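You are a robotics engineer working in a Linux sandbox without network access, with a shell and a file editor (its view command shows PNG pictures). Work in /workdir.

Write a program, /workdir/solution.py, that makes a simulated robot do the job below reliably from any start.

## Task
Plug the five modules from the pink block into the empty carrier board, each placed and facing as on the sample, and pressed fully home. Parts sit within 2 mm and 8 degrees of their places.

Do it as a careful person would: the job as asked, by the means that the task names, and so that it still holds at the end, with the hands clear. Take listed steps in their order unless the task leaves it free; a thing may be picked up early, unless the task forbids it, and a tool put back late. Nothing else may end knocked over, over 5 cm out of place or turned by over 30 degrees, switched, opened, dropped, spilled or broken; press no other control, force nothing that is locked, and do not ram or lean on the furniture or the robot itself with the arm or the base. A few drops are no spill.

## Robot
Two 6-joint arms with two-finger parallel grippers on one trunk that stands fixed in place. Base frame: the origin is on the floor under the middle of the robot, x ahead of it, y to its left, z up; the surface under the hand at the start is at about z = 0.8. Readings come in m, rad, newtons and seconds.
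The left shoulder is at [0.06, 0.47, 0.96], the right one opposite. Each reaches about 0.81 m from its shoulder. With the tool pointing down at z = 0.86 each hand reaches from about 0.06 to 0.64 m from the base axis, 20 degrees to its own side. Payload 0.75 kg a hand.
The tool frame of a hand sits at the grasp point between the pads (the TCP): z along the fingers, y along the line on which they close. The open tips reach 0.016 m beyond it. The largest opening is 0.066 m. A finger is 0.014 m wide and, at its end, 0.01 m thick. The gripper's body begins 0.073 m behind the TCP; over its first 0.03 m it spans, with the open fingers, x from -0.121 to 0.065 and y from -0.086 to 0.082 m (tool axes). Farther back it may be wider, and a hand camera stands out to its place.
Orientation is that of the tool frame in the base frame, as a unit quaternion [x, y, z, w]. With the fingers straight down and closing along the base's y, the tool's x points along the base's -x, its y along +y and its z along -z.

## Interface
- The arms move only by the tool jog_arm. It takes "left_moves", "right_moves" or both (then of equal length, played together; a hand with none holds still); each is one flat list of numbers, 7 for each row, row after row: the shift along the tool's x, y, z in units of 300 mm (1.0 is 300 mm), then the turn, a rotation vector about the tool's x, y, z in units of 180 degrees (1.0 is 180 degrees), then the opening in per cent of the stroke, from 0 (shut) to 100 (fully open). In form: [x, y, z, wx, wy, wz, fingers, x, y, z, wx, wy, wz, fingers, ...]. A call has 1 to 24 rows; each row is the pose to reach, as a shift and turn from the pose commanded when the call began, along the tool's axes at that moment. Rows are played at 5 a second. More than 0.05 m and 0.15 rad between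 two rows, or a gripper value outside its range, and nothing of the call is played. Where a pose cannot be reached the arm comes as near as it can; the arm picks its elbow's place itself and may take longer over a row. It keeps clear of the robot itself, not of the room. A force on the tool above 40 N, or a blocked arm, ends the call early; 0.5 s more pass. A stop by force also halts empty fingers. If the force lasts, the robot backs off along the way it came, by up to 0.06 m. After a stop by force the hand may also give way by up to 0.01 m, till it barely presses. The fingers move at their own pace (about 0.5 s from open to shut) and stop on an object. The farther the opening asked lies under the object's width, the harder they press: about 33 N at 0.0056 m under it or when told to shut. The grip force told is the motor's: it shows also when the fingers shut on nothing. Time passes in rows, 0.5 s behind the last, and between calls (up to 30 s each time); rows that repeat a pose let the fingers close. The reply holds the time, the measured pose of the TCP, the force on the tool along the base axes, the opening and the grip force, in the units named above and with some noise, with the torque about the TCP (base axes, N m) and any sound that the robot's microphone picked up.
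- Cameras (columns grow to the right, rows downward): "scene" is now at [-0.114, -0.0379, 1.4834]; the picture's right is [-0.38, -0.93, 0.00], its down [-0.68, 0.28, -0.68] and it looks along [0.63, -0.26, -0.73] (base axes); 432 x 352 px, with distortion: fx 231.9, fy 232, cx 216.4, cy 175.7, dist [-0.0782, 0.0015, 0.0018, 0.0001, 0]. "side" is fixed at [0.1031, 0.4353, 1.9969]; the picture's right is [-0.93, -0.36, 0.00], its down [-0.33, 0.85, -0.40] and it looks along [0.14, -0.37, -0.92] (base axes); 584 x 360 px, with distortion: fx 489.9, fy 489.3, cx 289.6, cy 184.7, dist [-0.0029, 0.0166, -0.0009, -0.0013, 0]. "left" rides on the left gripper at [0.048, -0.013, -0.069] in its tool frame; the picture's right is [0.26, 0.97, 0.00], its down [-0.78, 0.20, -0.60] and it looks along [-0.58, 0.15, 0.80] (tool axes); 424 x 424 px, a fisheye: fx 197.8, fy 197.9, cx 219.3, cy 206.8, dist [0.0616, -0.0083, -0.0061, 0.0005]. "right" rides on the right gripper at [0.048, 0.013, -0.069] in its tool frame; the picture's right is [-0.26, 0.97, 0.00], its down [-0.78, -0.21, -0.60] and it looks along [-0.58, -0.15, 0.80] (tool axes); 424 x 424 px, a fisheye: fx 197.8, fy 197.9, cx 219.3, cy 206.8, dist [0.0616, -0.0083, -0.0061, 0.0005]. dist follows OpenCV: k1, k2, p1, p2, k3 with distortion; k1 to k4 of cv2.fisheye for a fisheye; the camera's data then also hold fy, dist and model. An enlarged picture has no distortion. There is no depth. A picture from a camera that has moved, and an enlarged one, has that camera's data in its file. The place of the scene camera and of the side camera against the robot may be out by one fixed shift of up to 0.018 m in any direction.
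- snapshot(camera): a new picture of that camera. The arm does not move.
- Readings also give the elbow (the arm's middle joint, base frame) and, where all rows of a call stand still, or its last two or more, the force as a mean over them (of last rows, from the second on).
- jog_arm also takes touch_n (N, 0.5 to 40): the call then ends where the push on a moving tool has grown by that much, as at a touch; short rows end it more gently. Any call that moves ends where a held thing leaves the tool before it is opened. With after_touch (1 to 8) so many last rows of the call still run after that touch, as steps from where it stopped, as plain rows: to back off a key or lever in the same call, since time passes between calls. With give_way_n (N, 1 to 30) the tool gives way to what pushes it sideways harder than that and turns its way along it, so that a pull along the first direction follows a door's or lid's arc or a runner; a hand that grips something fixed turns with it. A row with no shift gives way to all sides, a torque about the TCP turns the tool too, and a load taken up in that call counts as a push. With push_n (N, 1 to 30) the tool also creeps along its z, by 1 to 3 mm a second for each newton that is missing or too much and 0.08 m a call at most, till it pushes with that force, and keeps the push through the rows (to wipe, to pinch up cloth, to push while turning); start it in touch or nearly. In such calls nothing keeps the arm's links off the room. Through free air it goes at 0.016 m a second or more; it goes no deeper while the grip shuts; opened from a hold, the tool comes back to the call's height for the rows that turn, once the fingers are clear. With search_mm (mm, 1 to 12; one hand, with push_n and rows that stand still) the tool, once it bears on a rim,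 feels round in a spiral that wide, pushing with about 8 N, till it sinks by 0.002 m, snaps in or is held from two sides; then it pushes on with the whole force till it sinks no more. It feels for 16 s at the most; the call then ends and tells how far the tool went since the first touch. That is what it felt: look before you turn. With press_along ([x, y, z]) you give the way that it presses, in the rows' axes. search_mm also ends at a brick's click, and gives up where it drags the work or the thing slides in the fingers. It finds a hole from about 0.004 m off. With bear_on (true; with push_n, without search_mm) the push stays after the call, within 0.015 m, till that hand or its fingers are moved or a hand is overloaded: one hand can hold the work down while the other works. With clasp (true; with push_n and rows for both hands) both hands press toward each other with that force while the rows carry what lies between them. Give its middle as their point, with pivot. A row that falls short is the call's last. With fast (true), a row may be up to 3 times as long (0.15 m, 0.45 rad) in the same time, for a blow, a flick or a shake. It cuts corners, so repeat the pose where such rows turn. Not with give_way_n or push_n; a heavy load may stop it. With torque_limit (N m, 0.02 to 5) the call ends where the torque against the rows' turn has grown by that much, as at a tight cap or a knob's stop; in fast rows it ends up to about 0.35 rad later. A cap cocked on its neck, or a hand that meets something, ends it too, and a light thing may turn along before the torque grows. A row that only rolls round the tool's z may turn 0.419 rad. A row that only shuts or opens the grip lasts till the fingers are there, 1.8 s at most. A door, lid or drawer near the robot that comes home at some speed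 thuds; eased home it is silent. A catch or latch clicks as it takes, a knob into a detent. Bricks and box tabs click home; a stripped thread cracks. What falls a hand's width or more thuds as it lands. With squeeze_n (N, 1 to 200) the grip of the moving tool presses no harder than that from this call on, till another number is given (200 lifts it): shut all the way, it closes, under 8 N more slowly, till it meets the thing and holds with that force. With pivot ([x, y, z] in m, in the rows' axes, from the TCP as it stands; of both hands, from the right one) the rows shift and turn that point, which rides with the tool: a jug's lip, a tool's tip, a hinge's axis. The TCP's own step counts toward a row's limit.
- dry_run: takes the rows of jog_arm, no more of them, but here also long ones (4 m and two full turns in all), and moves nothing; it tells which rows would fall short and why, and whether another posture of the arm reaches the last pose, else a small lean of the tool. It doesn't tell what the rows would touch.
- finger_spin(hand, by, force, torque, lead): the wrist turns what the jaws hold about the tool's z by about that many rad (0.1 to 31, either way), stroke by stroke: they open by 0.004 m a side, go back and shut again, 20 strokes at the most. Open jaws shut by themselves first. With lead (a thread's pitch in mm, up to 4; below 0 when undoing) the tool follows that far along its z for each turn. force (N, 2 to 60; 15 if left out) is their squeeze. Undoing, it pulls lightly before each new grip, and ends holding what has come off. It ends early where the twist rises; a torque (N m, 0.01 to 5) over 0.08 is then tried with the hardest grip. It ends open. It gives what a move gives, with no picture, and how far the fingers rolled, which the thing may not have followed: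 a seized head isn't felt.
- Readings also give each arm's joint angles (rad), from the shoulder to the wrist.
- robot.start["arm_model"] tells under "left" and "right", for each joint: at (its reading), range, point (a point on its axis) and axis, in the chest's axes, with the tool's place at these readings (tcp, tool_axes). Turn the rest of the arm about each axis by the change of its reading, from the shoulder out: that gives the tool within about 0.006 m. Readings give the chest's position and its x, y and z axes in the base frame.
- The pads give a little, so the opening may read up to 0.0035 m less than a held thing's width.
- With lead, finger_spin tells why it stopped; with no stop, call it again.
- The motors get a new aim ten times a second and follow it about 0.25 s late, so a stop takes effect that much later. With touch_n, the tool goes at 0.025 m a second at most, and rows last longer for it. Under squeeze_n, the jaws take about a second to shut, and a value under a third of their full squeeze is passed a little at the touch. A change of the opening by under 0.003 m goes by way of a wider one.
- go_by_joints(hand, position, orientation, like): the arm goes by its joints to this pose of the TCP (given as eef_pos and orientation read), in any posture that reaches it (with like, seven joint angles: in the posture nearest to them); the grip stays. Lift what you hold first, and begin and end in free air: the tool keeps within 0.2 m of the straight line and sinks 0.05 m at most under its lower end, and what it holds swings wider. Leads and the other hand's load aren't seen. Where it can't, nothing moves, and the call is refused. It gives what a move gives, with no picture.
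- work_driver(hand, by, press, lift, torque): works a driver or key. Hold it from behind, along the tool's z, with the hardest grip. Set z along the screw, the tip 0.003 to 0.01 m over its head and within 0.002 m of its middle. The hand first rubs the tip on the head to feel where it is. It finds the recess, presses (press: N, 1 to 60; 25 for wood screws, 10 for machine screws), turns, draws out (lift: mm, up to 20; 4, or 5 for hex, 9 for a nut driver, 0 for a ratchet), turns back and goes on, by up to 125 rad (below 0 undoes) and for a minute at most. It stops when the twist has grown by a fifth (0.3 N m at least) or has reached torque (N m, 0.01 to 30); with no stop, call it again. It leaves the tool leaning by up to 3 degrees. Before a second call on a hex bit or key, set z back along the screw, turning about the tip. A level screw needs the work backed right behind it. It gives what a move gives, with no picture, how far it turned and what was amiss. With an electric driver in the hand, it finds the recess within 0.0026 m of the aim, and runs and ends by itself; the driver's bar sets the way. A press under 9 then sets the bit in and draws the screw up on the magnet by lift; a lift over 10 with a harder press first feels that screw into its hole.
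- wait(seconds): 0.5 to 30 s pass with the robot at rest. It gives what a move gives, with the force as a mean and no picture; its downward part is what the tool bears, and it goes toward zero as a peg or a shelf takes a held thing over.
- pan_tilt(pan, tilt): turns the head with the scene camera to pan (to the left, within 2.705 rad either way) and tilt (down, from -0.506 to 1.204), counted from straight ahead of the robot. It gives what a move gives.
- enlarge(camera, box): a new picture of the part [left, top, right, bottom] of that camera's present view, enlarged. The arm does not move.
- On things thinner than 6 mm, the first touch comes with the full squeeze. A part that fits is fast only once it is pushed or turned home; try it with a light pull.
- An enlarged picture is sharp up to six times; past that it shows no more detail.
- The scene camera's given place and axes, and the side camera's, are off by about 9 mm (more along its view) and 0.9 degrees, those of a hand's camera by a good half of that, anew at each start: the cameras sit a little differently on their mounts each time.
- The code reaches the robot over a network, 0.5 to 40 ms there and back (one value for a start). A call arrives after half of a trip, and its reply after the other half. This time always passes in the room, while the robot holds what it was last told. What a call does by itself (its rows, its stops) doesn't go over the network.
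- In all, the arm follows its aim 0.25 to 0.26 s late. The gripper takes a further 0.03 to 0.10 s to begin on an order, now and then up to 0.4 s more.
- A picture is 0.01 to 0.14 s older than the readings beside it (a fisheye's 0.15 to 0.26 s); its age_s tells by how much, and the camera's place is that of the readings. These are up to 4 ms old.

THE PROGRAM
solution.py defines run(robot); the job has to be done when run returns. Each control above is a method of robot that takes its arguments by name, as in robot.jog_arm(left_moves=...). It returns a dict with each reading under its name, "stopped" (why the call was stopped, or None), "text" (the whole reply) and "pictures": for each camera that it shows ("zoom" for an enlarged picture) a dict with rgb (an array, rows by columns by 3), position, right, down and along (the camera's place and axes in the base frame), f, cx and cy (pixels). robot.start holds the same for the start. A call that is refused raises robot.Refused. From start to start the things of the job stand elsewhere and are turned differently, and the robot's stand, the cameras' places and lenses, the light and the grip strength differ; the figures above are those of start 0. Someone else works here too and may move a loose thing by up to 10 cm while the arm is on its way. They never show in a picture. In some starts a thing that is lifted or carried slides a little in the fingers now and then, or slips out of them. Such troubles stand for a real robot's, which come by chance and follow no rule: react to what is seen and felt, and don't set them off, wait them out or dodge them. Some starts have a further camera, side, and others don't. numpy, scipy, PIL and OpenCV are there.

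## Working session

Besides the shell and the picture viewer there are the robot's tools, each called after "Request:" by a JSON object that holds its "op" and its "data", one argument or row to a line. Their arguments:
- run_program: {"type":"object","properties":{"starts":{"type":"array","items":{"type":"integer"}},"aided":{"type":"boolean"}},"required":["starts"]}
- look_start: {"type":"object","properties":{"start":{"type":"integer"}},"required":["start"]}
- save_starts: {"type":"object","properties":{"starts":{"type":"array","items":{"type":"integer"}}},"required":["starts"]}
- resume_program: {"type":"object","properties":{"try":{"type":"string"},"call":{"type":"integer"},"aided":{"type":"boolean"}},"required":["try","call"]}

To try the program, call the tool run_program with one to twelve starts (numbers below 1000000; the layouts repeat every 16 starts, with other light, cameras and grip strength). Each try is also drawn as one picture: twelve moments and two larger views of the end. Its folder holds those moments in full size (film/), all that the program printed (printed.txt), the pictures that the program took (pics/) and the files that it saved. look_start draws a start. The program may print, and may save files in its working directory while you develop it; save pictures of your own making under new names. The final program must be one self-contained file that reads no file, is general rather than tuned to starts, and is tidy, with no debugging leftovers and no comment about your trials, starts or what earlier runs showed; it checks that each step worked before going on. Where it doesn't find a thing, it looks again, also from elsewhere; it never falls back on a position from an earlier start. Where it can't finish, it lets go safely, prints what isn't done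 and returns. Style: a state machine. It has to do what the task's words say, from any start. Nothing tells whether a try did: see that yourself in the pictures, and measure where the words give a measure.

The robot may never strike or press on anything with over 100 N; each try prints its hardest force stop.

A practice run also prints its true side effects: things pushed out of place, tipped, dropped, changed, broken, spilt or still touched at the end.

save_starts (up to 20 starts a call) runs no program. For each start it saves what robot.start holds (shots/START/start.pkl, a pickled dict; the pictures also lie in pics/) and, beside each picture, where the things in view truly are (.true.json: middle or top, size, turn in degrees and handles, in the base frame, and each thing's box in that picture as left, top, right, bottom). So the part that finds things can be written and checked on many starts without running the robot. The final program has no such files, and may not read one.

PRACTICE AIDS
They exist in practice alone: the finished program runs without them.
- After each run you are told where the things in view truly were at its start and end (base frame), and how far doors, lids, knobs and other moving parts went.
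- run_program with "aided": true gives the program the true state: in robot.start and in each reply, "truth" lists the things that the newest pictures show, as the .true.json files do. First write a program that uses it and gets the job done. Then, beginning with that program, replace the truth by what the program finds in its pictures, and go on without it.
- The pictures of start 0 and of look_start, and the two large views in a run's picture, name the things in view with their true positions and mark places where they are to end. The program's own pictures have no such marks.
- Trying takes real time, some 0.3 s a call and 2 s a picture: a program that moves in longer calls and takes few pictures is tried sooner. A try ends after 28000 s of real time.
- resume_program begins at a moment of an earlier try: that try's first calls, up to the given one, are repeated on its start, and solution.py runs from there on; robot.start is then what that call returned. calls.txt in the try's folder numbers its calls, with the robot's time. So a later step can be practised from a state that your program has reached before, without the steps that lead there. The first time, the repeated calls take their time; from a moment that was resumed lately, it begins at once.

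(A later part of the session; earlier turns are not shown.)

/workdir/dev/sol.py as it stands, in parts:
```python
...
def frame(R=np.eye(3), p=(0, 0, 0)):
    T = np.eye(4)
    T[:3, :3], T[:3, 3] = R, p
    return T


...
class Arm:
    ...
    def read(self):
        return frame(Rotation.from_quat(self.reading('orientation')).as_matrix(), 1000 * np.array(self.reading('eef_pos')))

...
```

View /workdir/runs/012_start1/film.png

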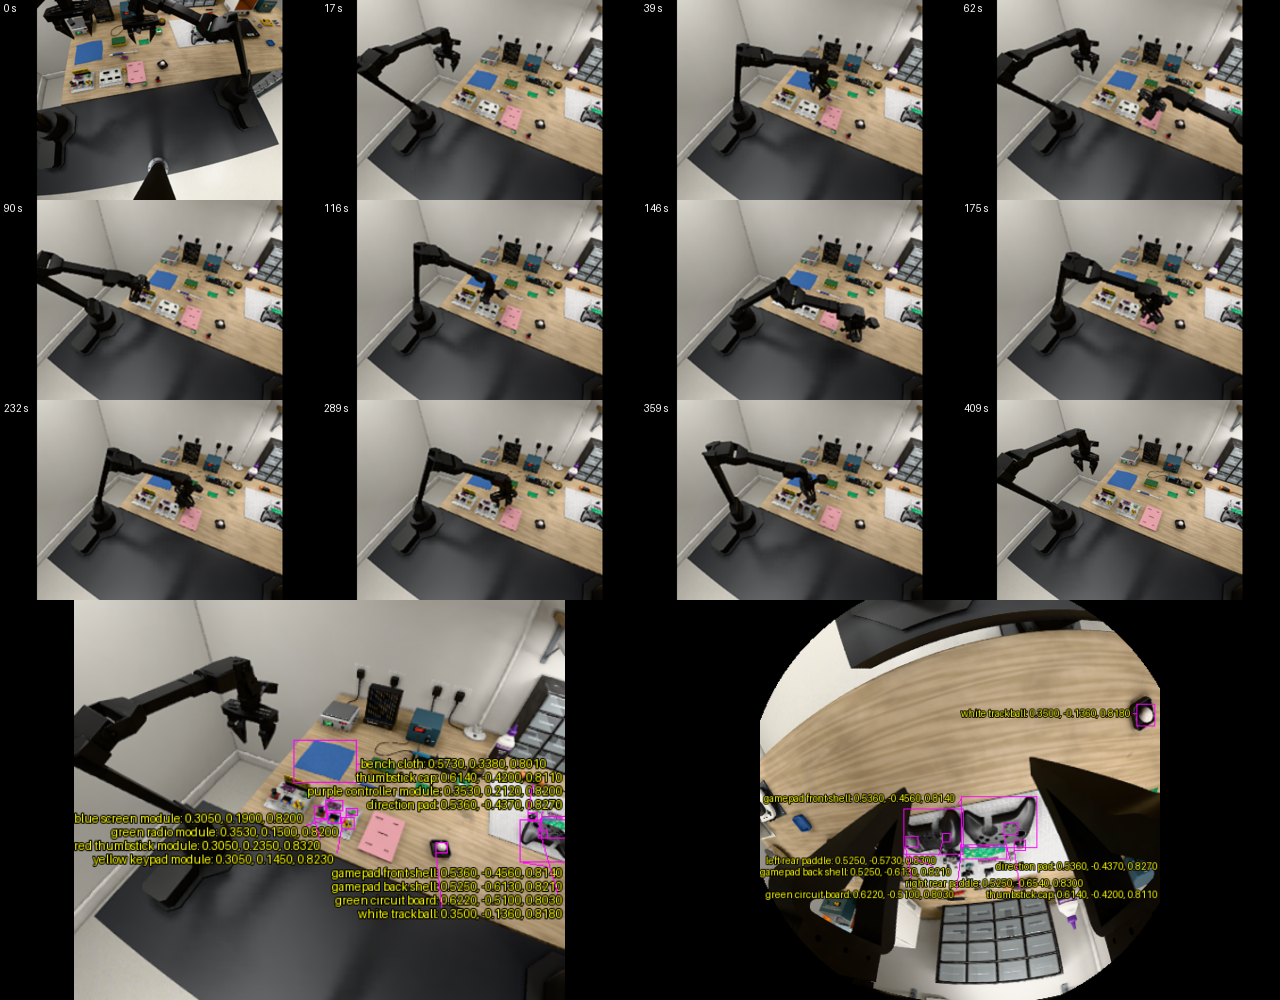

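```bash
cd /workdir; sed -n '/^\[146 t234\]/,/^\[165 t248/p;/^\[207 t332\]/,/^\[236 t377\] APP/p' runs/012_start1/printed.txt | cut -c1-170; cat dev/show.py dev/calls.py
```

```text
[146 t234] ALIGN green
     fit fit_held green e0.98 c0.00 d0.73 [372.2 165.5 838.1] yaw -89.9 tilt 6.2
     fit align board e0.97 c0.00 d0.22 [346.6 201.4 810.9] yaw -90.1 tilt 0.1
   held [ 0.6  0.3 -1.4  5.5 -0.5 -0.3] goal [ 0.3 -0.1 -1.2  0.1 -0.   0.1]
[147 t234] PLUG_IN green
        [0.6 1.8 8. ] 10.5 
        [0.5 1.  7.7] 9.0 
        [ 0.5 -0.9  7.2] 6.2 
        [ 0.5 -1.   7.1] 5.7 
        [ 0.5 -1.   6.9] 6.7 
        [ 0.4 -1.2  6.8] 6.5 
        [ 0.3 -1.3  5.1] 10.9 
        [ 0.5 -1.7  4.2] 12.9 
        [ 0.5 -1.8  0.8] 10.8 snap
        [ 0.4 -1.8  0.3] 14.3 
        [ 0.5 -1.9  0.3] 16.1 
        [ 0.5 -2.   0.3] 16.5 
        [ 0.6 -2.   0.2] 20.6 
[161 t245] RELEASE green
[164 t248] INSPECT green
     fit seating board e0.97 c0.00 d0.24 [346.6 200.8 812.3] yaw -90.2 tilt 0.1
     fit seating green e0.98 c0.00 d0.73 [375.2 160.4 824.7] yaw -89.8 tilt 0.4
     seating green [ 0.1 -0.3 -0.8  0.2 -0.2  0.4]
[165 t248] PLAN green
[207 t332] ALIGN yellow
     fit fit_held yellow e0.89 c0.00 d0.38 [325.6 157.8 839.3] yaw -89.9 tilt 2.1
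     fit align board e0.96 c0.00 d0.21 [347.1 201.2 811.6] yaw -90.2 tilt 0.1
   held [-0.7  0.1 -1.2  1.3 -0.4 -0.2] goal [ 0.7 -0.3 -0.5  0.1  0.  -0. ]
[208 t332] PLUG_IN yellow
        [-0.5  2.4  7.9] 5.8 
        [-0.6  2.2  7.9] 5.9 
        [-0.4  1.2  8. ] 6.6 
        [-0.4  0.9  8. ] 5.4 
        [-0.7  0.7  7.7] 4.7 
        [-0.3 -0.5  7.6] 3.5 
        [-0.2 -1.3  4.1] 10.2 
        [-0.3 -1.8  1.2] 11.5 
        [-0.1 -1.6  0. ] 16.2 snap
[218 t340] RELEASE yellow
[221 t344] INSPECT yellow
     fit seating board e0.95 c0.00 d0.24 [346.8 200.7 812.8] yaw -90.3 tilt 0.0
     fit seating yellow e0.96 c0.00 d0.40 [327.1 155.2 825.2] yaw -90.0 tilt 0.5
     seating yellow [ 0.  -0.6 -0.8 -0.5  0.   0.3]
[222 t344] PLAN yellow
[222 t344] FINAL_CHECK 
     fit seating board e0.88 c0.00 d0.23 [346.5 201.5 812.2] yaw -90.1 tilt 0.1
     fit seating purple e0.98 c0.00 d0.71 [375.7 223.8 824.4] yaw -90.4 tilt 2.8
     seating purple [ 0.6  0.3 -0.9 -0.3  2.7 -0.3]
     fit seating board e0.88 c0.00 d0.23 [346.5 201.5 812.2] yaw -90.1 tilt 0.1
     fit seating blue e0.99 c0.00 d0.71 [327.4 201.5 823.8] yaw -89.9 tilt 0.8
     seating blue [ 0.4 -0.1 -1.6  0.3  0.6  0.2]
     fit seating board e0.88 c0.00 d0.23 [346.5 201.5 812.2] yaw -90.1 tilt 0.1
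     fit seating red e0.92 c0.00 d0.45 [327.5 246.5 823.9] yaw -89.8 tilt 0.1
     seating red [ 0.4 -0.  -1.5  0.  -0.2  0.3]
     fit seating board e0.88 c0.00 d0.23 [346.5 201.5 812.2] yaw -90.1 tilt 0.1
     fit seating green e0.61 c0.00 d1.98 [374.8 159.3 826.3] yaw -92.4 tilt 1.2
     seating green None
     fit seating board e0.88 c0.00 d0.23 [346.5 201.5 812.2] yaw -90.1 tilt 0.1
     fit seating yellow e0.93 c0.00 d0.86 [327.3 155.5 824. ] yaw -89.9 tilt 0.5
     seating yellow [ 0.3 -1.  -1.4 -0.6 -0.1  0.2]
     fit seating board e0.90 c0.00 d0.20 [346.6 201.1 812. ] yaw -90.2 tilt 0.0
     fit seating green e0.97 c0.00 d0.92 [374.6 159.3 827.6] yaw -87.8 tilt 5.1
     seating green None
     fit seating board e0.99 c0.00 d0.25 [346.3 200.5 811.6] yaw -90.2 tilt 0.1
     fit seating green e0.78 c0.00 d1.57 [375.2 159.2 824.4] yaw -89.7 tilt 5.2
     seating green None
     fit seating board e0.88 c0.00 d0.22 [346.6 200.8 811.7] yaw -90.2 tilt 0.0
     fit seating green e0.87 c0.00 d1.73 [374.  158.1 825.6] yaw -86.6 tilt 4.5
     seating green None
final_check: the radio module does not sit home
[233 t369] PLAN 
[233 t369] SEARCH 
     fit identify green e0.98 c0.57 d7.90 [363.4 157.8 840.1] yaw -86.6 tilt 13.4
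[236 t377] PLAN 
   move green LY c0.9 g0.0 d5.5 -5/1.61>-18/1.74 
[236 t377] APPROACH green
from dbg import *
import sys
SH={'board':BOARD,'sample':SAMPLE,'block':BLOCK,**{m.colour:m.shape for m in MODULES}}
def pictures(run):
    """{call number: (picture, notes, last readings, stack)}"""
    L=log(run);out={};n=-1;cur=None;last=L[0][2]
    for name,k,r,t in L:
        if name!='note':n+=1
        if 'left_eef_pos' in r:last=r
        if name=='enlarge':cur=out[n]=(r['pictures']['zoom'],[],last,t,k['camera'])
        if name=='note' and cur:cur[1].append((t,k))
    return out
def view_of(p):
    pic,ns,last,t,cam=p;v=View(pic)
    for kind,k in ns:
        if 'cam' in k:v.pose=k['cam']
        if cam!='scene' and k.get('screens'):v.tool=k['screens'][0];v.screens=[(finger_shape(1000*last[cam+'_finger_gap'],75),v.tool)]
    return v
if __name__=='__main__':
    ims=[]
    for arg in sys.argv[1:]:
        if '_' in arg:P=pictures(arg);continue
        for n in (P if arg=='all' else [min(k for k in P if k>=int(arg))]):
            v=view_of(P[n]);items={k['name']:(SH[k['name']],k['pose']) for kind,k in P[n][1] if kind=='fit' and k['name'] in SH}
            ims.append(draw(v,list(items.values()),0.5 if arg=='all' else 1,'%d %s'%(n,' '.join('%s%.2f'%(k['name'][:3],k.get('edges',0)) for _,k in P[n][1] if 'name' in k))))
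    mosaic('t',ims,8 if 'all' in sys.argv else 3)
from dbg import *
import sys
L=[x for x in log(sys.argv[1]) if x[0]!='note']
for n in range(int(sys.argv[2]),int(sys.argv[3])):
    name,k,r,t=L[n];s=''
    for h in('left','right'):
        if h+'_moves' in k:
            m=np.reshape(k[h+'_moves'],(-1,7));s='%s rows %d last %s %s op %.0f -> %s q %s F %s gap %.1f'%(h[0],len(m),(m[-1,:3]*300).round(1),(m[-1,3:6]*180).round(1),m[-1,6],(1000*np.array(r[h+'_eef_pos'])).round(1),' '.join('%.3f'%x for x in np.array(r[h+'_joint angles'])[[0,1,3,4,5,6]]),r[h+'_force'],1000*r[h+'_finger_gap'])
    if name=='enlarge': s=str([x for x in r if x!='text'])+str(r['pictures']['zoom']['position'])
    print(n,name,r.get('t'),s,r.get('stopped') or '',r.get('heard') or '',t.split('<')[1] if '<' in t else '')
```

```bash
cd /workdir/dev; python3 show.py 012_start1 164 166 179 188 197 207 221 223 226; python3 calls.py 012_start1 166 222 | cut -c1-230
```

```text
166 jog_arm 256.6 l rows 15 last [-37.7  -6.   36. ] [ 4.5 -2.3 51. ] op 67 -> [350.5 113.1 849.4] q 0.873 0.497 1.581 0.042 1.049 -1.553 F [3.3, -3.0, 6.7] gap 43.7   move
167 enlarge None ['stopped', '2.20 times; it has an f, cx and cy of its own', 'truth', 'pictures'][0.38 0.16 0.92]   look
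168 jog_arm 264.0 l rows 4 last [1.  2.3 6.6] [ 1.9  1.  -3. ] op 61 -> [349.5 115.7 840. ] q 0.874 0.531 1.559 0.030 1.082 -1.496 F [-8.6, 9.8, 3.0] gap 39.5   move
169 jog_arm 264.9 l rows 2 last [-0.9  6.6 10.7] [-1.1  0.2 -0.2] op 61 -> [353.1 111.1 828.9] q 0.876 0.560 1.550 0.023 1.051 -1.480 F [-10.3, 12.8, 4.1] gap 39.6   steer
170 jog_arm 265.6 l rows 1 last [-0.2  1.   1.3] [-0.1 -0.1  0.2] op 61 -> [353.4 110.6 828.7] q 0.878 0.560 1.550 0.023 1.047 -1.484 F [-11.8, 16.6, 9.1] gap 40.6   steer
171 jog_arm 266.3 l rows 1 last [-0.1  0.4  0. ] [-0.1 -0.   0. ] op 61 -> [353.5 110.5 828.6] q 0.878 0.560 1.550 0.023 1.047 -1.485 F [-13.3, 17.3, 8.1] gap 40.8   steer
172 jog_arm 267.1 l rows 1 last [ 0.3 -0.9  7.6] [-0.   0.  -0.1] op 61 -> [354.2 110.1 828.7] q 0.878 0.560 1.548 0.023 1.044 -1.485 F [-5.9, 9.2, 20.2] gap 42.0   steer
173 jog_arm 267.8 l rows 1 last [-0.1 -0.7  0.4] [ 0.1 -0.1 -0.1] op 61 -> [354.3 110.  828.7] q 0.878 0.560 1.550 0.021 1.044 -1.485 F [0.7, 2.5, 24.1] gap 42.3   steer
174 wait 269.3    g
175 jog_arm 270.6 l rows 4 last [  0.1  -3.2 -56.7] [-0.2 -0.1  0.6] op 61 -> [350.7 113.5 856.1] q 0.878 0.520 1.518 0.021 1.147 -1.491 F [-1.8, 3.1, -8.4] gap 39.8   move
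176 jog_arm 276.0 l rows 24 last [ 173.5 -240.9 -161.3] [  -0.3   -2.4 -124.8] op 61 -> [ 311.2  401.4 1029.7] q 0.229 -0.316 2.002 0.049 1.461 0.037 F [9.6, -3.6, 2.6] gap 39.8   move
177 jog_arm 277.1 l rows 3 last [  9.1  27.3 -11.3] [  0.2  -0.2 -12.5] op 61 -> [ 307.2  433.  1039.2] q 0.105 -0.353 2.002 0.056 1.501 0.129 F [10.0, -2.6, 3.4] gap 39.8   move
178 enlarge None ['stopped', '4.03 times; it has an f, cx and cy of its own', 'truth', 'pictures'][-0.12  0.04  1.48]   look
179 jog_arm 288.6 l rows 19 last [ -33.6 -310.5  210.6] [ -1.2   1.3 -40.7] op 67 -> [352.7 114.4 851.8] q 0.860 0.492 1.583 0.058 1.051 1.583 F [4.3, -3.0, 6.4] gap 43.6   move
180 enlarge None ['stopped', '2.12 times; it has an f, cx and cy of its own', 'truth', 'pictures'][0.33 0.08 0.92]   look
181 jog_arm 296.1 l rows 4 last [-0.7 -1.5  7.7] [-2.4 -2.  -1.9] op 61 -> [351.2 116.7 840.7] q 0.874 0.536 1.548 0.019 1.098 1.646 F [-9.1, 11.1, 2.7] gap 39.9   move
182 jog_arm 297.0 l rows 2 last [ 0.7 -5.  11.4] [ 0.8 -0.  -0.2] op 61 -> [354.1 111.9 830.6] q 0.876 0.560 1.543 0.019 1.063 1.648 F [-6.1, 7.7, 3.3] gap 39.9   steer
183 jog_arm 297.9 l rows 1 last [-0.3 -0.8  4.2] [ 0.5 -0.  -0. ] op 61 -> [355.1 110.6 828.6] q 0.876 0.564 1.543 0.019 1.052 1.648 F [3.2, -3.4, 14.0] gap 41.2   steer
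184 jog_arm 298.6 l rows 1 last [-0.3  0.6 -0. ] [-0.3 -0.  -0. ] op 61 -> [355.1 110.7 828.6] q 0.876 0.564 1.543 0.019 1.052 1.648 F [3.1, -5.0, 12.8] gap 41.1   steer
185 jog_arm 299.3 l rows 1 last [-0.3  0.3  0.4] [-0. -0. -0.] op 61 -> [355.  110.7 828.6] q 0.876 0.564 1.545 0.019 1.052 1.648 F [4.1, -3.9, 14.0] gap 41.0   steer
186 jog_arm 300.0 l rows 1 last [0.4 2.9 1.2] [-0.8  0.2  0.2] op 61 -> [354.6 111.1 828.6] q 0.878 0.564 1.545 0.016 1.054 1.649 F [0.4, 0.1, 9.0] gap 40.0   relax
187 jog_arm 301.4 l rows 3 last [0. 0. 0.] [0. 0. 0.] op 0 -> [353.8 112.2 828.5] q 0.878 0.564 1.545 0.016 1.059 1.649 F [-0.4, 1.5, 9.3] gap 29.2   grip
188 jog_arm 305.0 l rows 15 last [ 61.7  -1.9 -19.8] [-14.2  35.9  42.3] op 0 -> [309.6  67.5 845. ] q 0.820 0.885 1.040 0.485 1.710 0.782 F [-5.7, 5.3, 3.8] gap 29.2   move
189 enlarge None ['stopped', '1.45 times; it has an f, cx and cy of its own', 'truth', 'pictures'][0.32 0.05 0.93]   look
190 jog_arm 306.8 l rows 4 last [-5.8 -0.1  8.4] [-1.3 -2.4  1.2] op 0 -> [311.5  65.5 838. ] q 0.833 0.887 1.044 0.452 1.676 0.763 F [6.9, -5.3, 8.6] gap 29.2   move
191 jog_arm 307.6 l rows 1 last [-1.5 -1.  -1.1] [ 0.3 -0.5  0.4] op 0 -> [311.5  65.5 838. ] q 0.833 0.887 1.045 0.452 1.676 0.757 F [4.4, -3.7, 9.7] gap 29.2   steer
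192 jog_arm 308.3 l rows 1 last [-0.7 -0.4 -0.4] [ 0.1 -0.2  0.1] op 0 -> [311.6  65.3 837.9] q 0.833 0.887 1.044 0.452 1.676 0.756 F [-1.2, 1.3, 10.6] gap 29.2   steer
193 jog_arm 309.0 l rows 1 last [-1.6 -0.2  1. ] [ 0.2 -0.3  0. ] op 0 -> [311.8  65.2 837.9] q 0.833 0.887 1.044 0.452 1.674 0.754 F [-2.7, 3.7, 10.8] gap 29.1   steer
194 jog_arm 309.7 l rows 1 last [-0.9 -0.   0.5] [ 0.1 -0.2 -0. ] op 0 -> [312.1  64.7 837.6] q 0.831 0.887 1.044 0.452 1.670 0.750 F [2.8, -0.9, 13.2] gap 29.1   steer
195 jog_arm 310.5 l rows 1 last [4.  0.8 1.1] [-0.5  1.2 -0.1] op 0 -> [312.2  64.5 837.6] q 0.831 0.887 1.045 0.454 1.670 0.749 F [11.5, -10.4, 9.0] gap 29.1   relax
196 jog_arm 311.6 l rows 3 last [0. 0. 0.] [0. 0. 0.] op 61 -> [311.1  65.9 835.4] q 0.831 0.888 1.052 0.454 1.667 0.749 F [5.5, -5.2, 4.6] gap 40.1   grip
197 jog_arm 312.9 l rows 4 last [ 31.3   0.3 -41.9] [ 0.3 -0.4  0.7] op 61 -> [307.9  71.  863.5] q 0.831 0.853 1.028 0.454 1.756 0.782 F [-3.5, 3.7, -8.2] gap 40.1   move
198 enlarge None ['stopped', '2.34 times; it has an f, cx and cy of its own', 'truth', 'pictures'][0.31 0.06 0.95]   look
199 jog_arm 318.8 l rows 22 last [-6.3  7.  35.5] [ 26.3 -25.4 -89.2] op 67 -> [297.2  71.8 856.5] q 1.009 0.518 1.518 0.065 1.129 2.562 F [3.7, -3.0, 6.0] gap 44.3   move
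200 enlarge None ['stopped', '2.09 times; it has an f, cx and cy of its own', 'truth', 'pictures'][0.32 0.03 0.93]   look
201 jog_arm 320.7 l rows 2 last [-0.4  0.6 17.9] [ 0.  -0.1 -0.3] op 61 -> [294.4  73.2 837.5] q 1.012 0.543 1.546 0.065 1.080 2.564 F [0.4, 1.0, 3.6] gap 40.2   steer
202 jog_arm 321.5 l rows 1 last [ 1.9 -1.8  3.3] [ 0.4  0.6 -0.1] op 61 -> [295.3  71.8 834.6] q 1.012 0.548 1.550 0.065 1.063 2.567 F [2.1, -3.0, 5.7] gap 40.2   steer
203 jog_arm 322.2 l rows 1 last [ 0.8 -0.9  1.1] [ 0.2  0.3 -0.1] op 61 -> [296.5  70.1 833. ] q 1.012 0.550 1.552 0.065 1.049 2.567 F [1.9, -5.0, 5.8] gap 40.2   steer
204 jog_arm 322.9 l rows 1 last [ 0.  -0.4  1.2] [ 0.1  0.1 -0. ] op 61 -> [296.9  69.6 832.1] q 1.012 0.552 1.553 0.065 1.044 2.569 F [2.4, -4.3, 4.6] gap 40.2   steer
205 jog_arm 324.2 l rows 3 last [0. 0. 0.] [0. 0. 0.] op 0 -> [296.9  69.9 831.6] q 1.012 0.552 1.555 0.065 1.040 2.571 F [5.8, -9.4, 9.5] gap 28.9   grip
206 jog_arm 329.6 l rows 24 last [-54.5  -4.  -47.7] [  1.2  -0.5 128.7] op 0 -> [299.8 127.3 864.2] q 0.934 0.377 1.730 0.063 1.063 0.257 F [9.7, -13.9, -3.4] gap 28.9   move
207 jog_arm 332.1 l rows 10 last [14.6 21.  28.2] [ 0.   1.8 48.6] op 0 -> [302.4 149.9 849.3] q 0.901 0.356 1.826 0.054 0.986 -0.635 F [-0.3, -1.0, 4.9] gap 28.9   move
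208 enlarge None ['stopped', '1.43 times; it has an f, cx and cy of its own', 'truth', 'pictures'][0.29 0.2  0.92]   look
209 jog_arm 333.6 l rows 4 last [0.5 0.8 6.2] [-1.3  0.3  0.2] op 0 -> [303.6 152.3 843.1] q 0.906 0.356 1.848 0.028 0.948 -0.618 F [1.4, 1.2, 4.8] gap 28.9   move
210 jog_arm 334.4 l rows 1 last [-3.1  0.3  0. ] [-0.4 -0.6 -0. ] op 0 -> [303.5 151.5 842.3] q 0.906 0.358 1.848 0.028 0.944 -0.618 F [-2.6, 4.3, 5.8] gap 28.9   steer
211 jog_arm 335.1 l rows 1 last [-1.  -0.1  0.2] [-0.1 -0.2  0. ] op 0 -> [303.4 151.3 842.3] q 0.908 0.358 1.848 0.028 0.942 -0.618 F [-1.7, 5.7, 5.9] gap 28.9   steer
212 jog_arm 335.8 l rows 1 last [-0.8 -0.   0.1] [-0.1 -0.2  0. ] op 0 -> [303.7 150.4 842.4] q 0.908 0.358 1.848 0.030 0.939 -0.618 F [-2.0, 4.6, 6.6] gap 28.9   steer
213 jog_arm 336.5 l rows 1 last [-0.4 -0.  -0. ] [-0.  -0.1 -0.1] op 0 -> [303.7 150.1 842.4] q 0.909 0.358 1.848 0.030 0.939 -0.616 F [-4.7, 9.5, 5.4] gap 28.9   steer
214 jog_arm 337.2 l rows 1 last [-0.3 -0.  -0. ] [-0.1 -0.  -0.1] op 0 -> [303.4 149.9 842.2] q 0.909 0.358 1.848 0.030 0.939 -0.616 F [-3.8, 8.6, 4.7] gap 28.9   steer
215 jog_arm 338.0 l rows 1 last [-0.3  0.2  0.1] [-0.1 -0.1 -0.1] op 0 -> [303.8 148.8 842. ] q 0.911 0.360 1.847 0.024 0.934 -0.609 F [-2.6, 4.8, 3.5] gap 28.9   steer
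216 jog_arm 338.7 l rows 1 last [ 1.8 -0.2  7.1] [ 0.4  0.5 -0. ] op 0 -> [304.  148.  838.5] q 0.911 0.368 1.847 0.026 0.925 -0.611 F [-5.2, 6.6, 10.2] gap 28.9   steer
217 jog_arm 339.4 l rows 1 last [-0.1  0.2  3.9] [ 0.1  0.1 -0.1] op 0 -> [304.  147.5 835.7] q 0.911 0.375 1.847 0.028 0.918 -0.611 F [0.5, 0.9, 11.5] gap 28.9   steer
218 jog_arm 340.1 l rows 1 last [0.4 0.1 3. ] [-0.   0.1  0. ] op 0 -> [304.2 147.7 834.5] q 0.911 0.377 1.848 0.028 0.911 -0.611 F [2.7, -0.2, 16.2] gap 28.9  snap steer
219 jog_arm 340.9 l rows 1 last [ 1.5  0.6 -4.7] [-0.1 -0.1  0.1] op 0 -> [304.2 147.7 834.5] q 0.911 0.377 1.850 0.028 0.911 -0.611 F [2.0, -3.5, 8.3] gap 28.9   relax
220 jog_arm 342.2 l rows 3 last [0. 0. 0.] [0. 0. 0.] op 61 -> [303.9 148.  833.6] q 0.911 0.379 1.850 0.028 0.911 -0.611 F [-0.3, -0.7, 3.4] gap 39.9   grip
221 jog_arm 343.5 l rows 4 last [ -2.4  -1.  -52. ] [-0.4 -0.9  0.4] op 61 -> [299.7 151.4 868.6] q 0.913 0.316 1.812 0.028 1.042 -0.611 F [-1.0, 1.7, -8.9] gap 39.9   move
```

View /workdir/v/t.png

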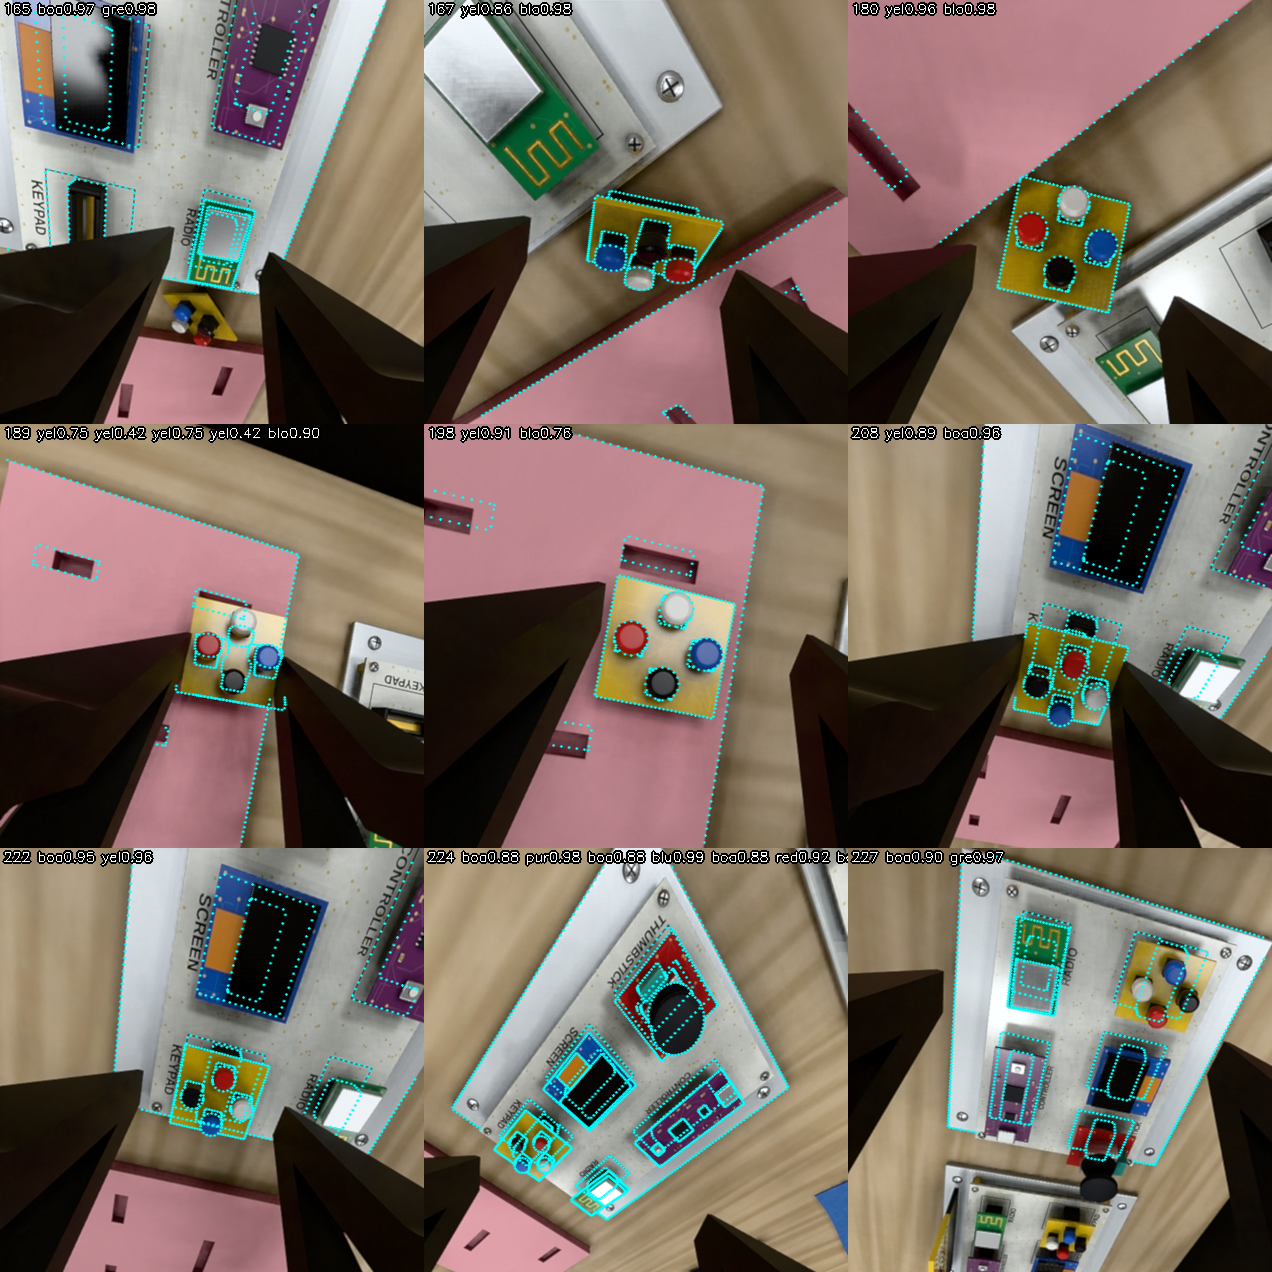

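```bash
cd /workdir; sed -n '/^\[54 t103\]/,/^\[57/p;/^\[118 t183\]/,/^\[123/p;/^\[90 t144\]/,/^\[97/p' runs/012_start1/printed.txt | cut -c1-170; cd dev; python3 calls.py 012_start1 53 58 | cut -c1-230;  python3 calls.py 012_start1 117 124 | cut -c1-230; cat leads.py; cat dbg.py
```

```text
[54 t103] GRASP purple
        [-0.8  0.5  6. ] 6.1
        [-0.8  0.5 -1.9] 4.5
   gap -1.0 held [-0.1  0.  -2.5 -0.5 -0.4  0.1]
[57 t107] CARRY purple
[90 t144] GRASP red
        [-1.5  1.6  5.7] 2.3
        [-0.8  0.3  3.4] 1.3
        [-0.6 -0.3  0.7] 3.1
        [-0.3 -0.4  0.6] 2.8
        [-0.  -0.7  0.4] 4.2
   gap -0.8999999999999986 held [ 0.5  0.   0.1  0.  -0.8  0. ]
[97 t152] CARRY red
[118 t183] GRASP green
        [2.1 0.4 9.5] 6.4
        [ 0.8 -0.5  7.5] 4.0
        [ 0.1 -1.2  2.9] 4.9
        [-0.7  1.  -6.6] 5.4
   gap -1.0999999999999979 held [-0.8  0.  -7.6  0.8  0.   0.1]
[123 t188] CARRY green
53 jog_arm 103.0 l rows 22 last [-140.4 -329.7  205.2] [  0.5   2.2 111.2] op 54 -> [456.  101.2 844.3] q 0.730 0.803 1.044 0.059 1.318 -1.190 F [4.1, -4.4, 4.7] gap 35.8   move
54 enlarge None ['stopped', '1.84 times; it has an f, cx and cy of its own', 'truth', 'pictures'][0.46 0.15 0.91]   look
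55 jog_arm 104.6 l rows 2 last [-1.4  0.4 15.4] [-0.4 -0.  -0.3] op 48 -> [455.3  98.8 829.4] q 0.735 0.822 1.061 0.056 1.278 -1.176 F [5.3, -3.2, 6.1] gap 31.8   steer
56 jog_arm 105.3 l rows 1 last [0.4 0.8 5.6] [-0.3 -0.2  0. ] op 48 -> [455.4  98.9 821.5] q 0.735 0.827 1.079 0.056 1.250 -1.176 F [7.1, -5.3, 4.5] gap 31.8   steer
57 jog_arm 106.6 l rows 3 last [0. 0. 0.] [0. 0. 0.] op 0 -> [455.1  98.8 821. ] q 0.735 0.827 1.079 0.056 1.248 -1.176 F [-6.8, 5.6, 2.0] gap 21.0   grip
117 jog_arm 182.9 l rows 22 last [-0.3  3.7 -0. ] [ -0.    0.3 -89.1] op 70 -> [229.4   1.1 849.8] q 1.203 0.642 1.323 0.059 1.206 1.470 F [1.7, -5.6, 5.8] gap 45.6   move
118 enlarge None ['stopped', '2.34 times; it has an f, cx and cy of its own', 'truth', 'pictures'][ 0.19 -0.03  0.92]   look
119 jog_arm 184.4 l rows 2 last [ 1.5 -2.9 13. ] [ 0.7 -0.  -1.7] op 64 -> [230.5  -2.6 836.2] q 1.203 0.665 1.328 0.059 1.162 1.503 F [2.6, -4.3, 6.4] gap 41.9   steer
120 jog_arm 185.1 l rows 1 last [ 1.3 -0.2  2.2] [0.  0.  0.2] op 64 -> [229.2  -3.5 834.2] q 1.206 0.670 1.330 0.059 1.159 1.510 F [2.2, -2.3, 4.0] gap 41.9   steer
121 jog_arm 185.9 l rows 1 last [-0.   0.3  4.6] [ 0.4 -0.   0.2] op 64 -> [228.6  -4.1 829.5] q 1.208 0.672 1.344 0.059 1.134 1.508 F [1.4, -4.5, 4.9] gap 41.9   steer
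122 jog_arm 186.6 l rows 1 last [-0.8  2.3  9.2] [-0.8  0.1 -0.1] op 64 -> [227.8  -1.9 820.1] q 1.208 0.689 1.346 0.059 1.129 1.508 F [2.6, -4.0, 5.4] gap 41.9   steer
123 jog_arm 187.9 l rows 3 last [0. 0. 0.] [0. 0. 0.] op 0 -> [227.2  -1.3 819.1] q 1.208 0.689 1.349 0.059 1.127 1.508 F [2.0, -5.5, 4.6] gap 30.9   grip
from dbg import *
import sys
L=[x for x in log(sys.argv[1]) if x[0]!='note']
class R:start=L[0][2]
b=Body(R);arms={h:Arm(b,h) for h in('left','right')};prev={h:a.angles(a.read()) for h,a in arms.items()}
for n,(name,k,r,t) in enumerate(L):
    for h,a in arms.items():
        if h+'_moves' in k:
            b.readings=r;m=np.reshape(k[h+'_moves'],(-1,7))[-1];a.aim=a.aim@frame(turn(m[3:6]*np.pi),m[:3]*300)
            if r['stopped']:a.aim=a.read()
            q=a.angles(a.read());J=np.array(r[h+'_joint angles'])[[0,1,3,4,5,6]]*(-1,1,1,-1,1,-1)
            if any(int(x.split('-')[0])<=n<int(x.split('-')[1]) for x in sys.argv[2:]):print(n,h[0],len(k[h+'_moves'])//7,t.split('<')[1],'lead',(1000*(a.angles(a.aim)-q)).round().astype(int),'dq',(1000*(q-prev[h])).round().astype(int),'q-J',(1000*(q-J)).round().astype(int),'bend %.2f'%q[2],r[h+'_force'])
            prev[h]=q
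import os
os.environ['OPENBLAS_NUM_THREADS']='1'
from sol import *
import pickle,time,glob
np.set_printoptions(precision=2,suppress=True,linewidth=220)
def log(run): return pickle.load(open(glob.glob(f'/workdir/runs/{run}/log.pkl')[0],'rb'))
def wr(n, im): cv2.imwrite('/workdir/v/' + n + '.png', im[:, :, ::-1])
def mosaic(n, ims, cols=3):
    h = max(i.shape[0] for i in ims); w = max(i.shape[1] for i in ims)
    W = np.zeros((h * -(-len(ims) // cols), w * min(cols, len(ims)), 3), np.uint8)
    for k, i in enumerate(ims): W[h * (k // cols):, w * (k % cols):][:i.shape[0], :i.shape[1]] = i
    wr(n, W)
def draw(view, items=(), s=1, text='', screens=()):
    im = cv2.resize(view.rgb.astype(np.uint8), None, fx=s, fy=s, interpolation=cv2.INTER_CUBIC if s>1 else cv2.INTER_AREA)
    for shape,T in items:
        for p in outline(view, shape, T, screens)[1]:
            cv2.circle(im, tuple(int(x) for x in ((p + 0.5) * s - 0.5) * 16), 12, (0, 255, 255), -1, cv2.LINE_AA, 4)
    for i,l in enumerate(text.split('\n')):
        cv2.putText(im,l,(3,13+14*i),0,0.45,(0,0,0),3);cv2.putText(im,l,(3,13+14*i),0,0.45,(255,255,255),1)
    return im
def notes(L):
    pic=None;last=L[0][2]
    for n,k,r,t in L:
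        if 'left_eef_pos' in r:last=r
        if n=='enlarge':pic=r['pictures']['zoom']
        if n=='note': yield t,k,pic,last
MOD={m.name:m for m in MODULES}
```

```bash
cd /workdir/dev; python3 - <<'E'
s=open('leads.py').read()
s=s.replace("    for h,a in arms.items():\n        if h+'_moves'","    if name=='go_by_joints':arms[k['hand']].aim=frame(Rotation.from_quat(k['orientation']).as_matrix(),1000*np.array(k['position']))\n    for h,a in arms.items():\n        if h+'_moves'",1)
open('leads.py','w').write(s)
E
python3 leads.py 012_start1 53-66 73-84 90-109 117-123 140-161 200-219 | cut -c1-200
```

```text
53 l 22 move lead [-3  0 -9  2  2 -4] dq [-628 1142 -965   -2 -186 1327] q-J [    1 -1378  -190    -2    -4    -1] bend 0.85 [4.1, -4.4, 4.7]
55 l 2 steer lead [-1 -4  1 -1 -7  2] dq [ -6  20  13   5 -37 -14] q-J [    0 -1377  -194     0    -2    -1] bend 0.87 [5.3, -3.2, 6.1]
56 l 1 steer lead [ 0 -5 -6 -3  0  3] dq [  0   6  17   0 -29   1] q-J [    0 -1376  -195     0    -2     1] bend 0.88 [7.1, -5.3, 4.5]
57 l 3 grip lead [ 0 -6 -4 -3 -2  4] dq [-1  2 -1  0  2 -1] q-J [    0 -1374  -196     1     1     0] bend 0.88 [-6.8, 5.6, 2.0]
58 l 13 move lead [ 9 -3  1 -2 -1  5] dq [  31 -509  811   -2 -287 -340] q-J [   -1 -1375  -194     1     0    -4] bend 1.69 [2.6, -1.4, 5.8]
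60 l 4 move lead [ 1 -4  2  1 -2  3] dq [ -3   3  20  25 -37 -25] q-J [    0 -1376  -194    -2    -1     1] bend 1.71 [3.1, -1.1, 6.2]
61 l 1 steer lead [ 3 -8  0 -3  6  4] dq [  0   4   2   4 -18   3] q-J [   -1 -1375  -195     0    -1    -3] bend 1.72 [3.9, -3.5, 3.8]
62 l 1 steer lead [ 3 -7  0 -2  3  1] dq [ 1  0  1 -3  0  3] q-J [   -1 -1376  -195     0    -1    -2] bend 1.72 [0.8, -1.6, 3.9]
63 l 1 steer lead [ 3 -7  7 -1 -8 -1] dq [ 1  1  2  0 -4  0] q-J [    0 -1375  -195     0    -1    -3] bend 1.72 [3.1, -4.4, 7.3]
64 l 1 steer lead [ 2 -5  7  2 -6 -6] dq [ 1 -1  4 -3 -7  3] q-J [   -2 -1375  -194    -2    -1     0] bend 1.72 [5.6, -4.8, 8.4]
65 l 1 steer lead [ 1 12  3  2  4  3] dq [ -1   3   7   2 -14 -12] q-J [    0 -1377  -193    -3    -3     1] bend 1.73 [2.2, -1.7, 13.0]
74 l 2 steer lead [ 0  0 -3 -6  0  7] dq [ -1  33   2   1 -37  -3] q-J [   -1 -1376  -195     0    -1    -3] bend 1.58 [2.1, -2.6, 5.2]
75 l 1 steer lead [ 2 -1  2 -7 -4  8] dq [  0  15   1  -1 -17   4] q-J [   -1 -1375  -196     0     0    -2] bend 1.58 [2.0, -4.1, 5.9]
76 l 1 steer lead [  4  10   4 -10  -6  10] dq [  0   5   7   2 -22   0] q-J [    0 -1376  -194     1    -2    -1] bend 1.59 [1.7, -7.2, 18.5]
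77 l 3 grip lead [ 1 10  3 -3 -4 -1] dq [ 3  0  1 -7 -3 10] q-J [   -1 -1375  -193     0    -3     0] bend 1.59 [-0.2, 0.0, 13.2]
78 l 10 move lead [ 4 -5  1  0 -2  3] dq [ 267 -178  183    0   13  -21] q-J [   -1 -1375  -195     0     1    -2] bend 1.77 [-0.3, -1.8, 4.6]
80 l 1 steer lead [  7   0   4 -10  -1   9] dq [  5  18   5   2 -28   4] q-J [   -1 -1376  -195     1    -1    -1] bend 1.78 [1.3, -4.9, 6.8]
81 l 1 steer lead [  6   1  11  -1 -12   7] dq [  3   4   0 -13  -6   6] q-J [   -2 -1376  -195    -2     0     0] bend 1.78 [1.1, -3.9, 10.4]
82 l 1 steer lead [ 7  1  9 -3 -6  6] dq [ -1   0   7   2 -13   1] q-J [   -3 -1376  -195     0    -2    -2] bend 1.79 [2.8, -6.6, 11.8]
83 l 1 steer lead [ 4  9  5  3  2 -5] dq [  3   8   4  -6 -13  10] q-J [   -1 -1374  -195    -2     0    -1] bend 1.79 [-2.6, -0.7, 11.3]
91 l 4 move lead [  1  -2 -27   0  11  -1] dq [   9   94 -134  -13  147   17] q-J [    0 -1377  -193     1    -3    -2] bend 0.72 [-10.3, 27.5, -1.3]
92 l 2 steer lead [  3  -3 -16   1  -3   1] dq [  0  23  -8   0 -25  -4] q-J [   -1 -1376  -194    -1    -2    -2] bend 0.71 [-6.3, 18.8, 2.3]
93 l 1 steer lead [  4  -7 -13  -1  -2   1] dq [ 0  8 -8  1 -2  1] q-J [   -1 -1377  -192     1    -4    -1] bend 0.71 [-8.5, 24.9, 1.3]
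94 l 1 steer lead [  5 -11  -2  -1 -13   1] dq [ 0  6 -3  0 -3  0] q-J [   -1 -1375  -193     0    -2    -1] bend 0.70 [-6.1, 15.8, 3.1]
95 l 1 steer lead [ 6 -9 -6 -2 -5  3] dq [ 0  1 -2  0  1 -1] q-J [   -1 -1374  -195     0    -2    -2] bend 0.70 [-4.6, 10.6, 2.8]
96 l 1 steer lead [  6  -7 -10  -1   2   2] dq [ 1 -2  4 -2 -7  2] q-J [    0 -1378  -191    -2    -4     0] bend 0.71 [2.0, -6.8, 4.2]
97 l 3 grip lead [  5  -8 -11   0   2   2] dq [1 0 0 0 0 1] q-J [    1 -1378  -190    -2    -5     0] bend 0.71 [-4.6, 13.2, 2.6]
98 l 24 move lead [  3 -35   4   2  -3  -8] dq [  334  -643   989    30  -198 -1872] q-J [    0 -1375  -195     0     1    -2] bend 1.70 [9.1, -12.3, -2.6]
99 l 7 move lead [ 4 -2  3  5 -1 -2] dq [ 125  -59  153   27  -70 -426] q-J [   -1 -1375  -194     3     0    -2] bend 1.85 [1.9, -2.9, 6.9]
101 l 1 steer lead [ 5  2 -1  2  4  3] dq [  7  19   8  -2 -24   5] q-J [   -1 -1376  -195     1    -1    -4] bend 1.86 [1.4, -3.2, 6.3]
102 l 1 steer lead [ 5 -1  1 -1 -4  6] dq [ 1  6 -1  3 -4 -1] q-J [   -1 -1374  -196     1     1    -5] bend 1.85 [-3.3, 2.8, 7.2]
103 l 1 steer lead [ 5  1 -1  2 -5 -1] dq [ 1  0  1 -4 -3 10] q-J [   -1 -1374  -195     1     1    -1] bend 1.86 [-0.9, -1.9, 8.2]
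104 l 1 steer lead [ 4  0  0  2 -8 -3] dq [ 0  1  0  0 -1  0] q-J [   -2 -1376  -195     1     1    -1] bend 1.86 [-2.8, 0.5, 9.7]
105 l 1 steer lead [ 4 -1 -1  2 -6  3] dq [ 0  1  1  0 -4 -8] q-J [   -2 -1375  -194     1     1    -3] bend 1.86 [0.8, -2.2, 8.7]
106 l 1 steer lead [ 4 -1 -1  3 -9  5] dq [0 0 0 0 0 0] q-J [   -2 -1375  -196     1     1    -3] bend 1.86 [-0.3, -3.1, 8.6]
107 l 1 steer lead [  4  -1  -1   3 -11   7] dq [0 0 0 0 0 0] q-J [   -2 -1375  -196     1     1    -3] bend 1.86 [-5.2, 3.7, 8.2]
108 l 1 steer lead [ 3  7 -2  5 -7 -4] dq [  1   9   4  -2 -15  12] q-J [   -1 -1377  -195    -1     1     1] bend 1.86 [-3.4, 1.8, 10.5]
117 l 22 move lead [ 3  4 -8 -1 -3 -3] dq [    4    -8     3    -4     7 -1544] q-J [    0 -1375  -194     0    -1    -2] bend 1.13 [1.7, -5.6, 5.8]
119 l 2 steer lead [-1  0 -3 -1 -3 -2] dq [ -1  23   6   0 -43 -34] q-J [   -1 -1375  -193     0     0    -2] bend 1.13 [2.6, -4.3, 6.4]
120 l 1 steer lead [ 0 -1 -2 -2 -4  5] dq [-3  4  0  0 -4 -7] q-J [   -1 -1376  -195     0    -1    -2] bend 1.13 [2.2, -2.3, 4.0]
121 l 1 steer lead [ 1 -2  0 -4 -3  5] dq [ -2   3  12   2 -23   4] q-J [   -1 -1375  -197     2     0     0] bend 1.15 [1.4, -4.5, 4.9]
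122 l 1 steer lead [ 2 -2  1 -4 -3  7] dq [ 1 17  4 -1 -6  0] q-J [   -1 -1375  -195     0    -1    -1] bend 1.15 [2.6, -4.0, 5.4]
141 l 2 steer lead [-1  0 -5 -2  0 -2] dq [  0  18  26   4 -55 -11] q-J [   -1 -1375  -196     1     2    -2] bend 1.05 [3.4, -4.6, 5.4]
142 l 1 steer lead [ -2  -8  -4  -3 -10   0] dq [ 1 11  1 -1 -1  1] q-J [   -1 -1375  -196     0     1     0] bend 1.05 [-5.3, 11.3, 2.6]
143 l 1 steer lead [-3 -4 -5 -4 -4  4] dq [  0  -1   2   0 -16  -1] q-J [   -1 -1375  -194     0    -1    -2] bend 1.05 [-0.3, 0.5, 4.4]
144 l 3 grip lead [-3 -6 -5 -2  0 -3] dq [ 0  2  0 -1 -4  7] q-J [   -1 -1375  -194    -2     0     1] bend 1.05 [1.5, -2.6, 3.9]
145 l 24 move lead [  2 -42   2  -1  -1   5] dq [ 178 -251  339    4  -76 2440] q-J [   -1 -1376  -192     0    -4    -1] bend 1.39 [10.0, -13.5, -2.4]
146 l 10 move lead [ 0  0 -8  0  2 -4] dq [ 85 -45 131  -1 -92 953] q-J [    0 -1375  -194    -2    -2     1] bend 1.52 [-3.7, 3.4, 3.0]
148 l 4 move lead [ -6  -3   2   4  -7 -10] dq [-34 -12  47  98 -83 -88] q-J [   -1 -1377  -194     0    -1    -2] bend 1.57 [7.0, -6.7, 10.2]
149 l 1 steer lead [ -8  -3   3  -1 -14  -7] dq [ -4   0   0   9  -7 -13] q-J [   -1 -1375  -196     2     1    -3] bend 1.57 [3.7, -1.4, 10.5]
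150 l 1 steer lead [-8 -3  0 -4 -9 -4] dq [-1  0  2  1 -5 -2] q-J [   -2 -1375  -194     2    -2    -5] bend 1.57 [0.2, 1.7, 9.0]
151 l 1 steer lead [-6 -2 -2 -5  1 -3] dq [ -2   0   3  -1 -13   1] q-J [    0 -1375  -194     2    -1     0] bend 1.57 [4.8, -3.3, 6.2]
152 l 1 steer lead [-5 -3 -1 -4  0 -4] dq [ 1  0  0 -3  0  2] q-J [    1 -1375  -196    -1     1     2] bend 1.57 [5.8, -3.7, 5.7]
153 l 1 steer lead [-4 -3 -1 -5  2 -4] dq [ 0  0  0  0 -1  0] q-J [    1 -1375  -196    -1     0     2] bend 1.57 [6.3, -2.6, 6.7]
154 l 1 steer lead [-2 -3 -2 -8  5 -1] dq [-1 -1  1  3 -3 -3] q-J [   -1 -1375  -195     2    -1    -1] bend 1.58 [5.9, -6.6, 6.5]
155 l 1 steer lead [-3 12  1 -3  1 -6] dq [ 2  3  2 -5 -5  4] q-J [    1 -1375  -193    -2    -3     2] bend 1.58 [4.4, -3.0, 10.9]
156 l 1 steer lead [-3 15 -1 -2  1 -9] dq [ 0  3 -1  0 -2  0] q-J [    1 -1377  -194    -2    -1     1] bend 1.58 [2.8, -2.7, 12.9]
157 l 1 steer lead [-3 12  0 -1  5 -7] dq [ 0  8  0  0 -6 -5] q-J [    0 -1376  -196    -2    -1     1] bend 1.58 [4.0, -2.6, 10.8]
158 l 1 steer lead [-4 15  2  0 -1 -8] dq [ 0  1  0  0 -1  0] q-J [    0 -1375  -195    -2    -2     0] bend 1.58 [3.5, -1.3, 14.3]
159 l 1 steer lead [-4 18  4  1 -4 -9] dq [ 0  0 -1  0  0  0] q-J [    0 -1375  -196    -2    -1     1] bend 1.58 [-1.7, 2.5, 16.1]
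160 l 1 steer lead [-4 20  6  3 -6 -9] dq [0 0 0 0 0 0] q-J [    0 -1376  -196    -2    -1     0] bend 1.58 [-1.9, 3.5, 16.5]
201 l 2 steer lead [-1 -6  3  1 -6 -5] dq [ -4  25  28  -1 -49  -2] q-J [   -1 -1374  -195     1     1    -2] bend 1.35 [0.4, 1.0, 3.6]
202 l 1 steer lead [ 0 -4  1  1 -9 -5] dq [  0   4   4   0 -18  -2] q-J [   -1 -1375  -195     1     0    -1] bend 1.36 [2.1, -3.0, 5.7]
203 l 1 steer lead [ 0 -6  2  1 -5 -5] dq [  0   3   1   0 -14  -1] q-J [   -1 -1375  -195     1     0    -2] bend 1.36 [1.9, -5.0, 5.8]
204 l 1 steer lead [ 0 -7  5  1 -7 -3] dq [ 0  2 -1  0 -4 -1] q-J [   -1 -1374  -197     1     1    -1] bend 1.36 [2.4, -4.3, 4.6]
205 l 3 grip lead [-1 -5  1  3 -2 -4] dq [ 1 -1  4 -2 -5  1] q-J [    0 -1376  -195    -1     0     1] bend 1.36 [5.8, -9.4, 9.5]
206 l 24 move lead [  0 -39   3   5  -4   6] dq [  78 -176  177    3   19 2311] q-J [   -1 -1376  -193     1    -4    -1] bend 1.54 [9.7, -13.9, -3.4]
207 l 10 move lead [ 0 -4  2  1 -4 -1] dq [ 34 -21  93   7 -74 893] q-J [    0 -1376  -196    -1    -1     0] bend 1.63 [-0.3, -1.0, 4.9]
209 l 4 move lead [-4  2 -7  0  5 -4] dq [ -5   1  24  26 -40 -16] q-J [    0 -1375  -194    -1    -3     1] bend 1.65 [1.4, 1.2, 4.8]
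210 l 1 steer lead [-6 -1 -7  0 -5 -5] dq [-1  3 -2  0 -1 -3] q-J [   -1 -1374  -196    -1     0    -2] bend 1.65 [-2.6, 4.3, 5.8]
211 l 1 steer lead [-7  1 -8 -1 -7 -5] dq [-1 -1  1  0 -3 -1] q-J [    0 -1375  -195    -1    -1    -3] bend 1.65 [-1.7, 5.7, 5.9]
212 l 1 steer lead [-7  1 -7 -2 -7 -7] dq [-1  0 -1  1 -3  1] q-J [   -1 -1375  -195     2    -1    -2] bend 1.65 [-2.0, 4.6, 6.6]
213 l 1 steer lead [ -8   0  -7   0  -9 -10] dq [ 1  0 -1 -2  0  2] q-J [    1 -1375  -196    -1    -1     2] bend 1.65 [-4.7, 9.5, 5.4]
214 l 1 steer lead [ -8   0  -7   1  -9 -11] dq [-1  0  0  0 -1 -1] q-J [    0 -1374  -196    -1    -2     2] bend 1.65 [-3.8, 8.6, 4.7]
215 l 1 steer lead [-5  0 -7 -4 -5 -2] dq [ -3   0   0   6  -6 -11] q-J [   -1 -1376  -195    -1    -3    -3] bend 1.65 [-2.6, 4.8, 3.5]
216 l 1 steer lead [-2  7 -4 -6 -4 -1] dq [-1  9  0  0 -9  2] q-J [   -2 -1375  -195     1    -2    -2] bend 1.65 [-5.2, 6.6, 10.2]
217 l 1 steer lead [-3 10 -5 -2 -4 -2] dq [ 1  6  1 -5 -8  2] q-J [   -1 -1376  -194    -2    -3    -1] bend 1.65 [0.5, 0.9, 11.5]
218 l 1 steer lead [-3 13 -3 -1 -8 -3] dq [ 1  2  1  0 -3  1] q-J [    0 -1375  -194    -2     0     0] bend 1.65 [2.7, -0.2, 16.2]
```

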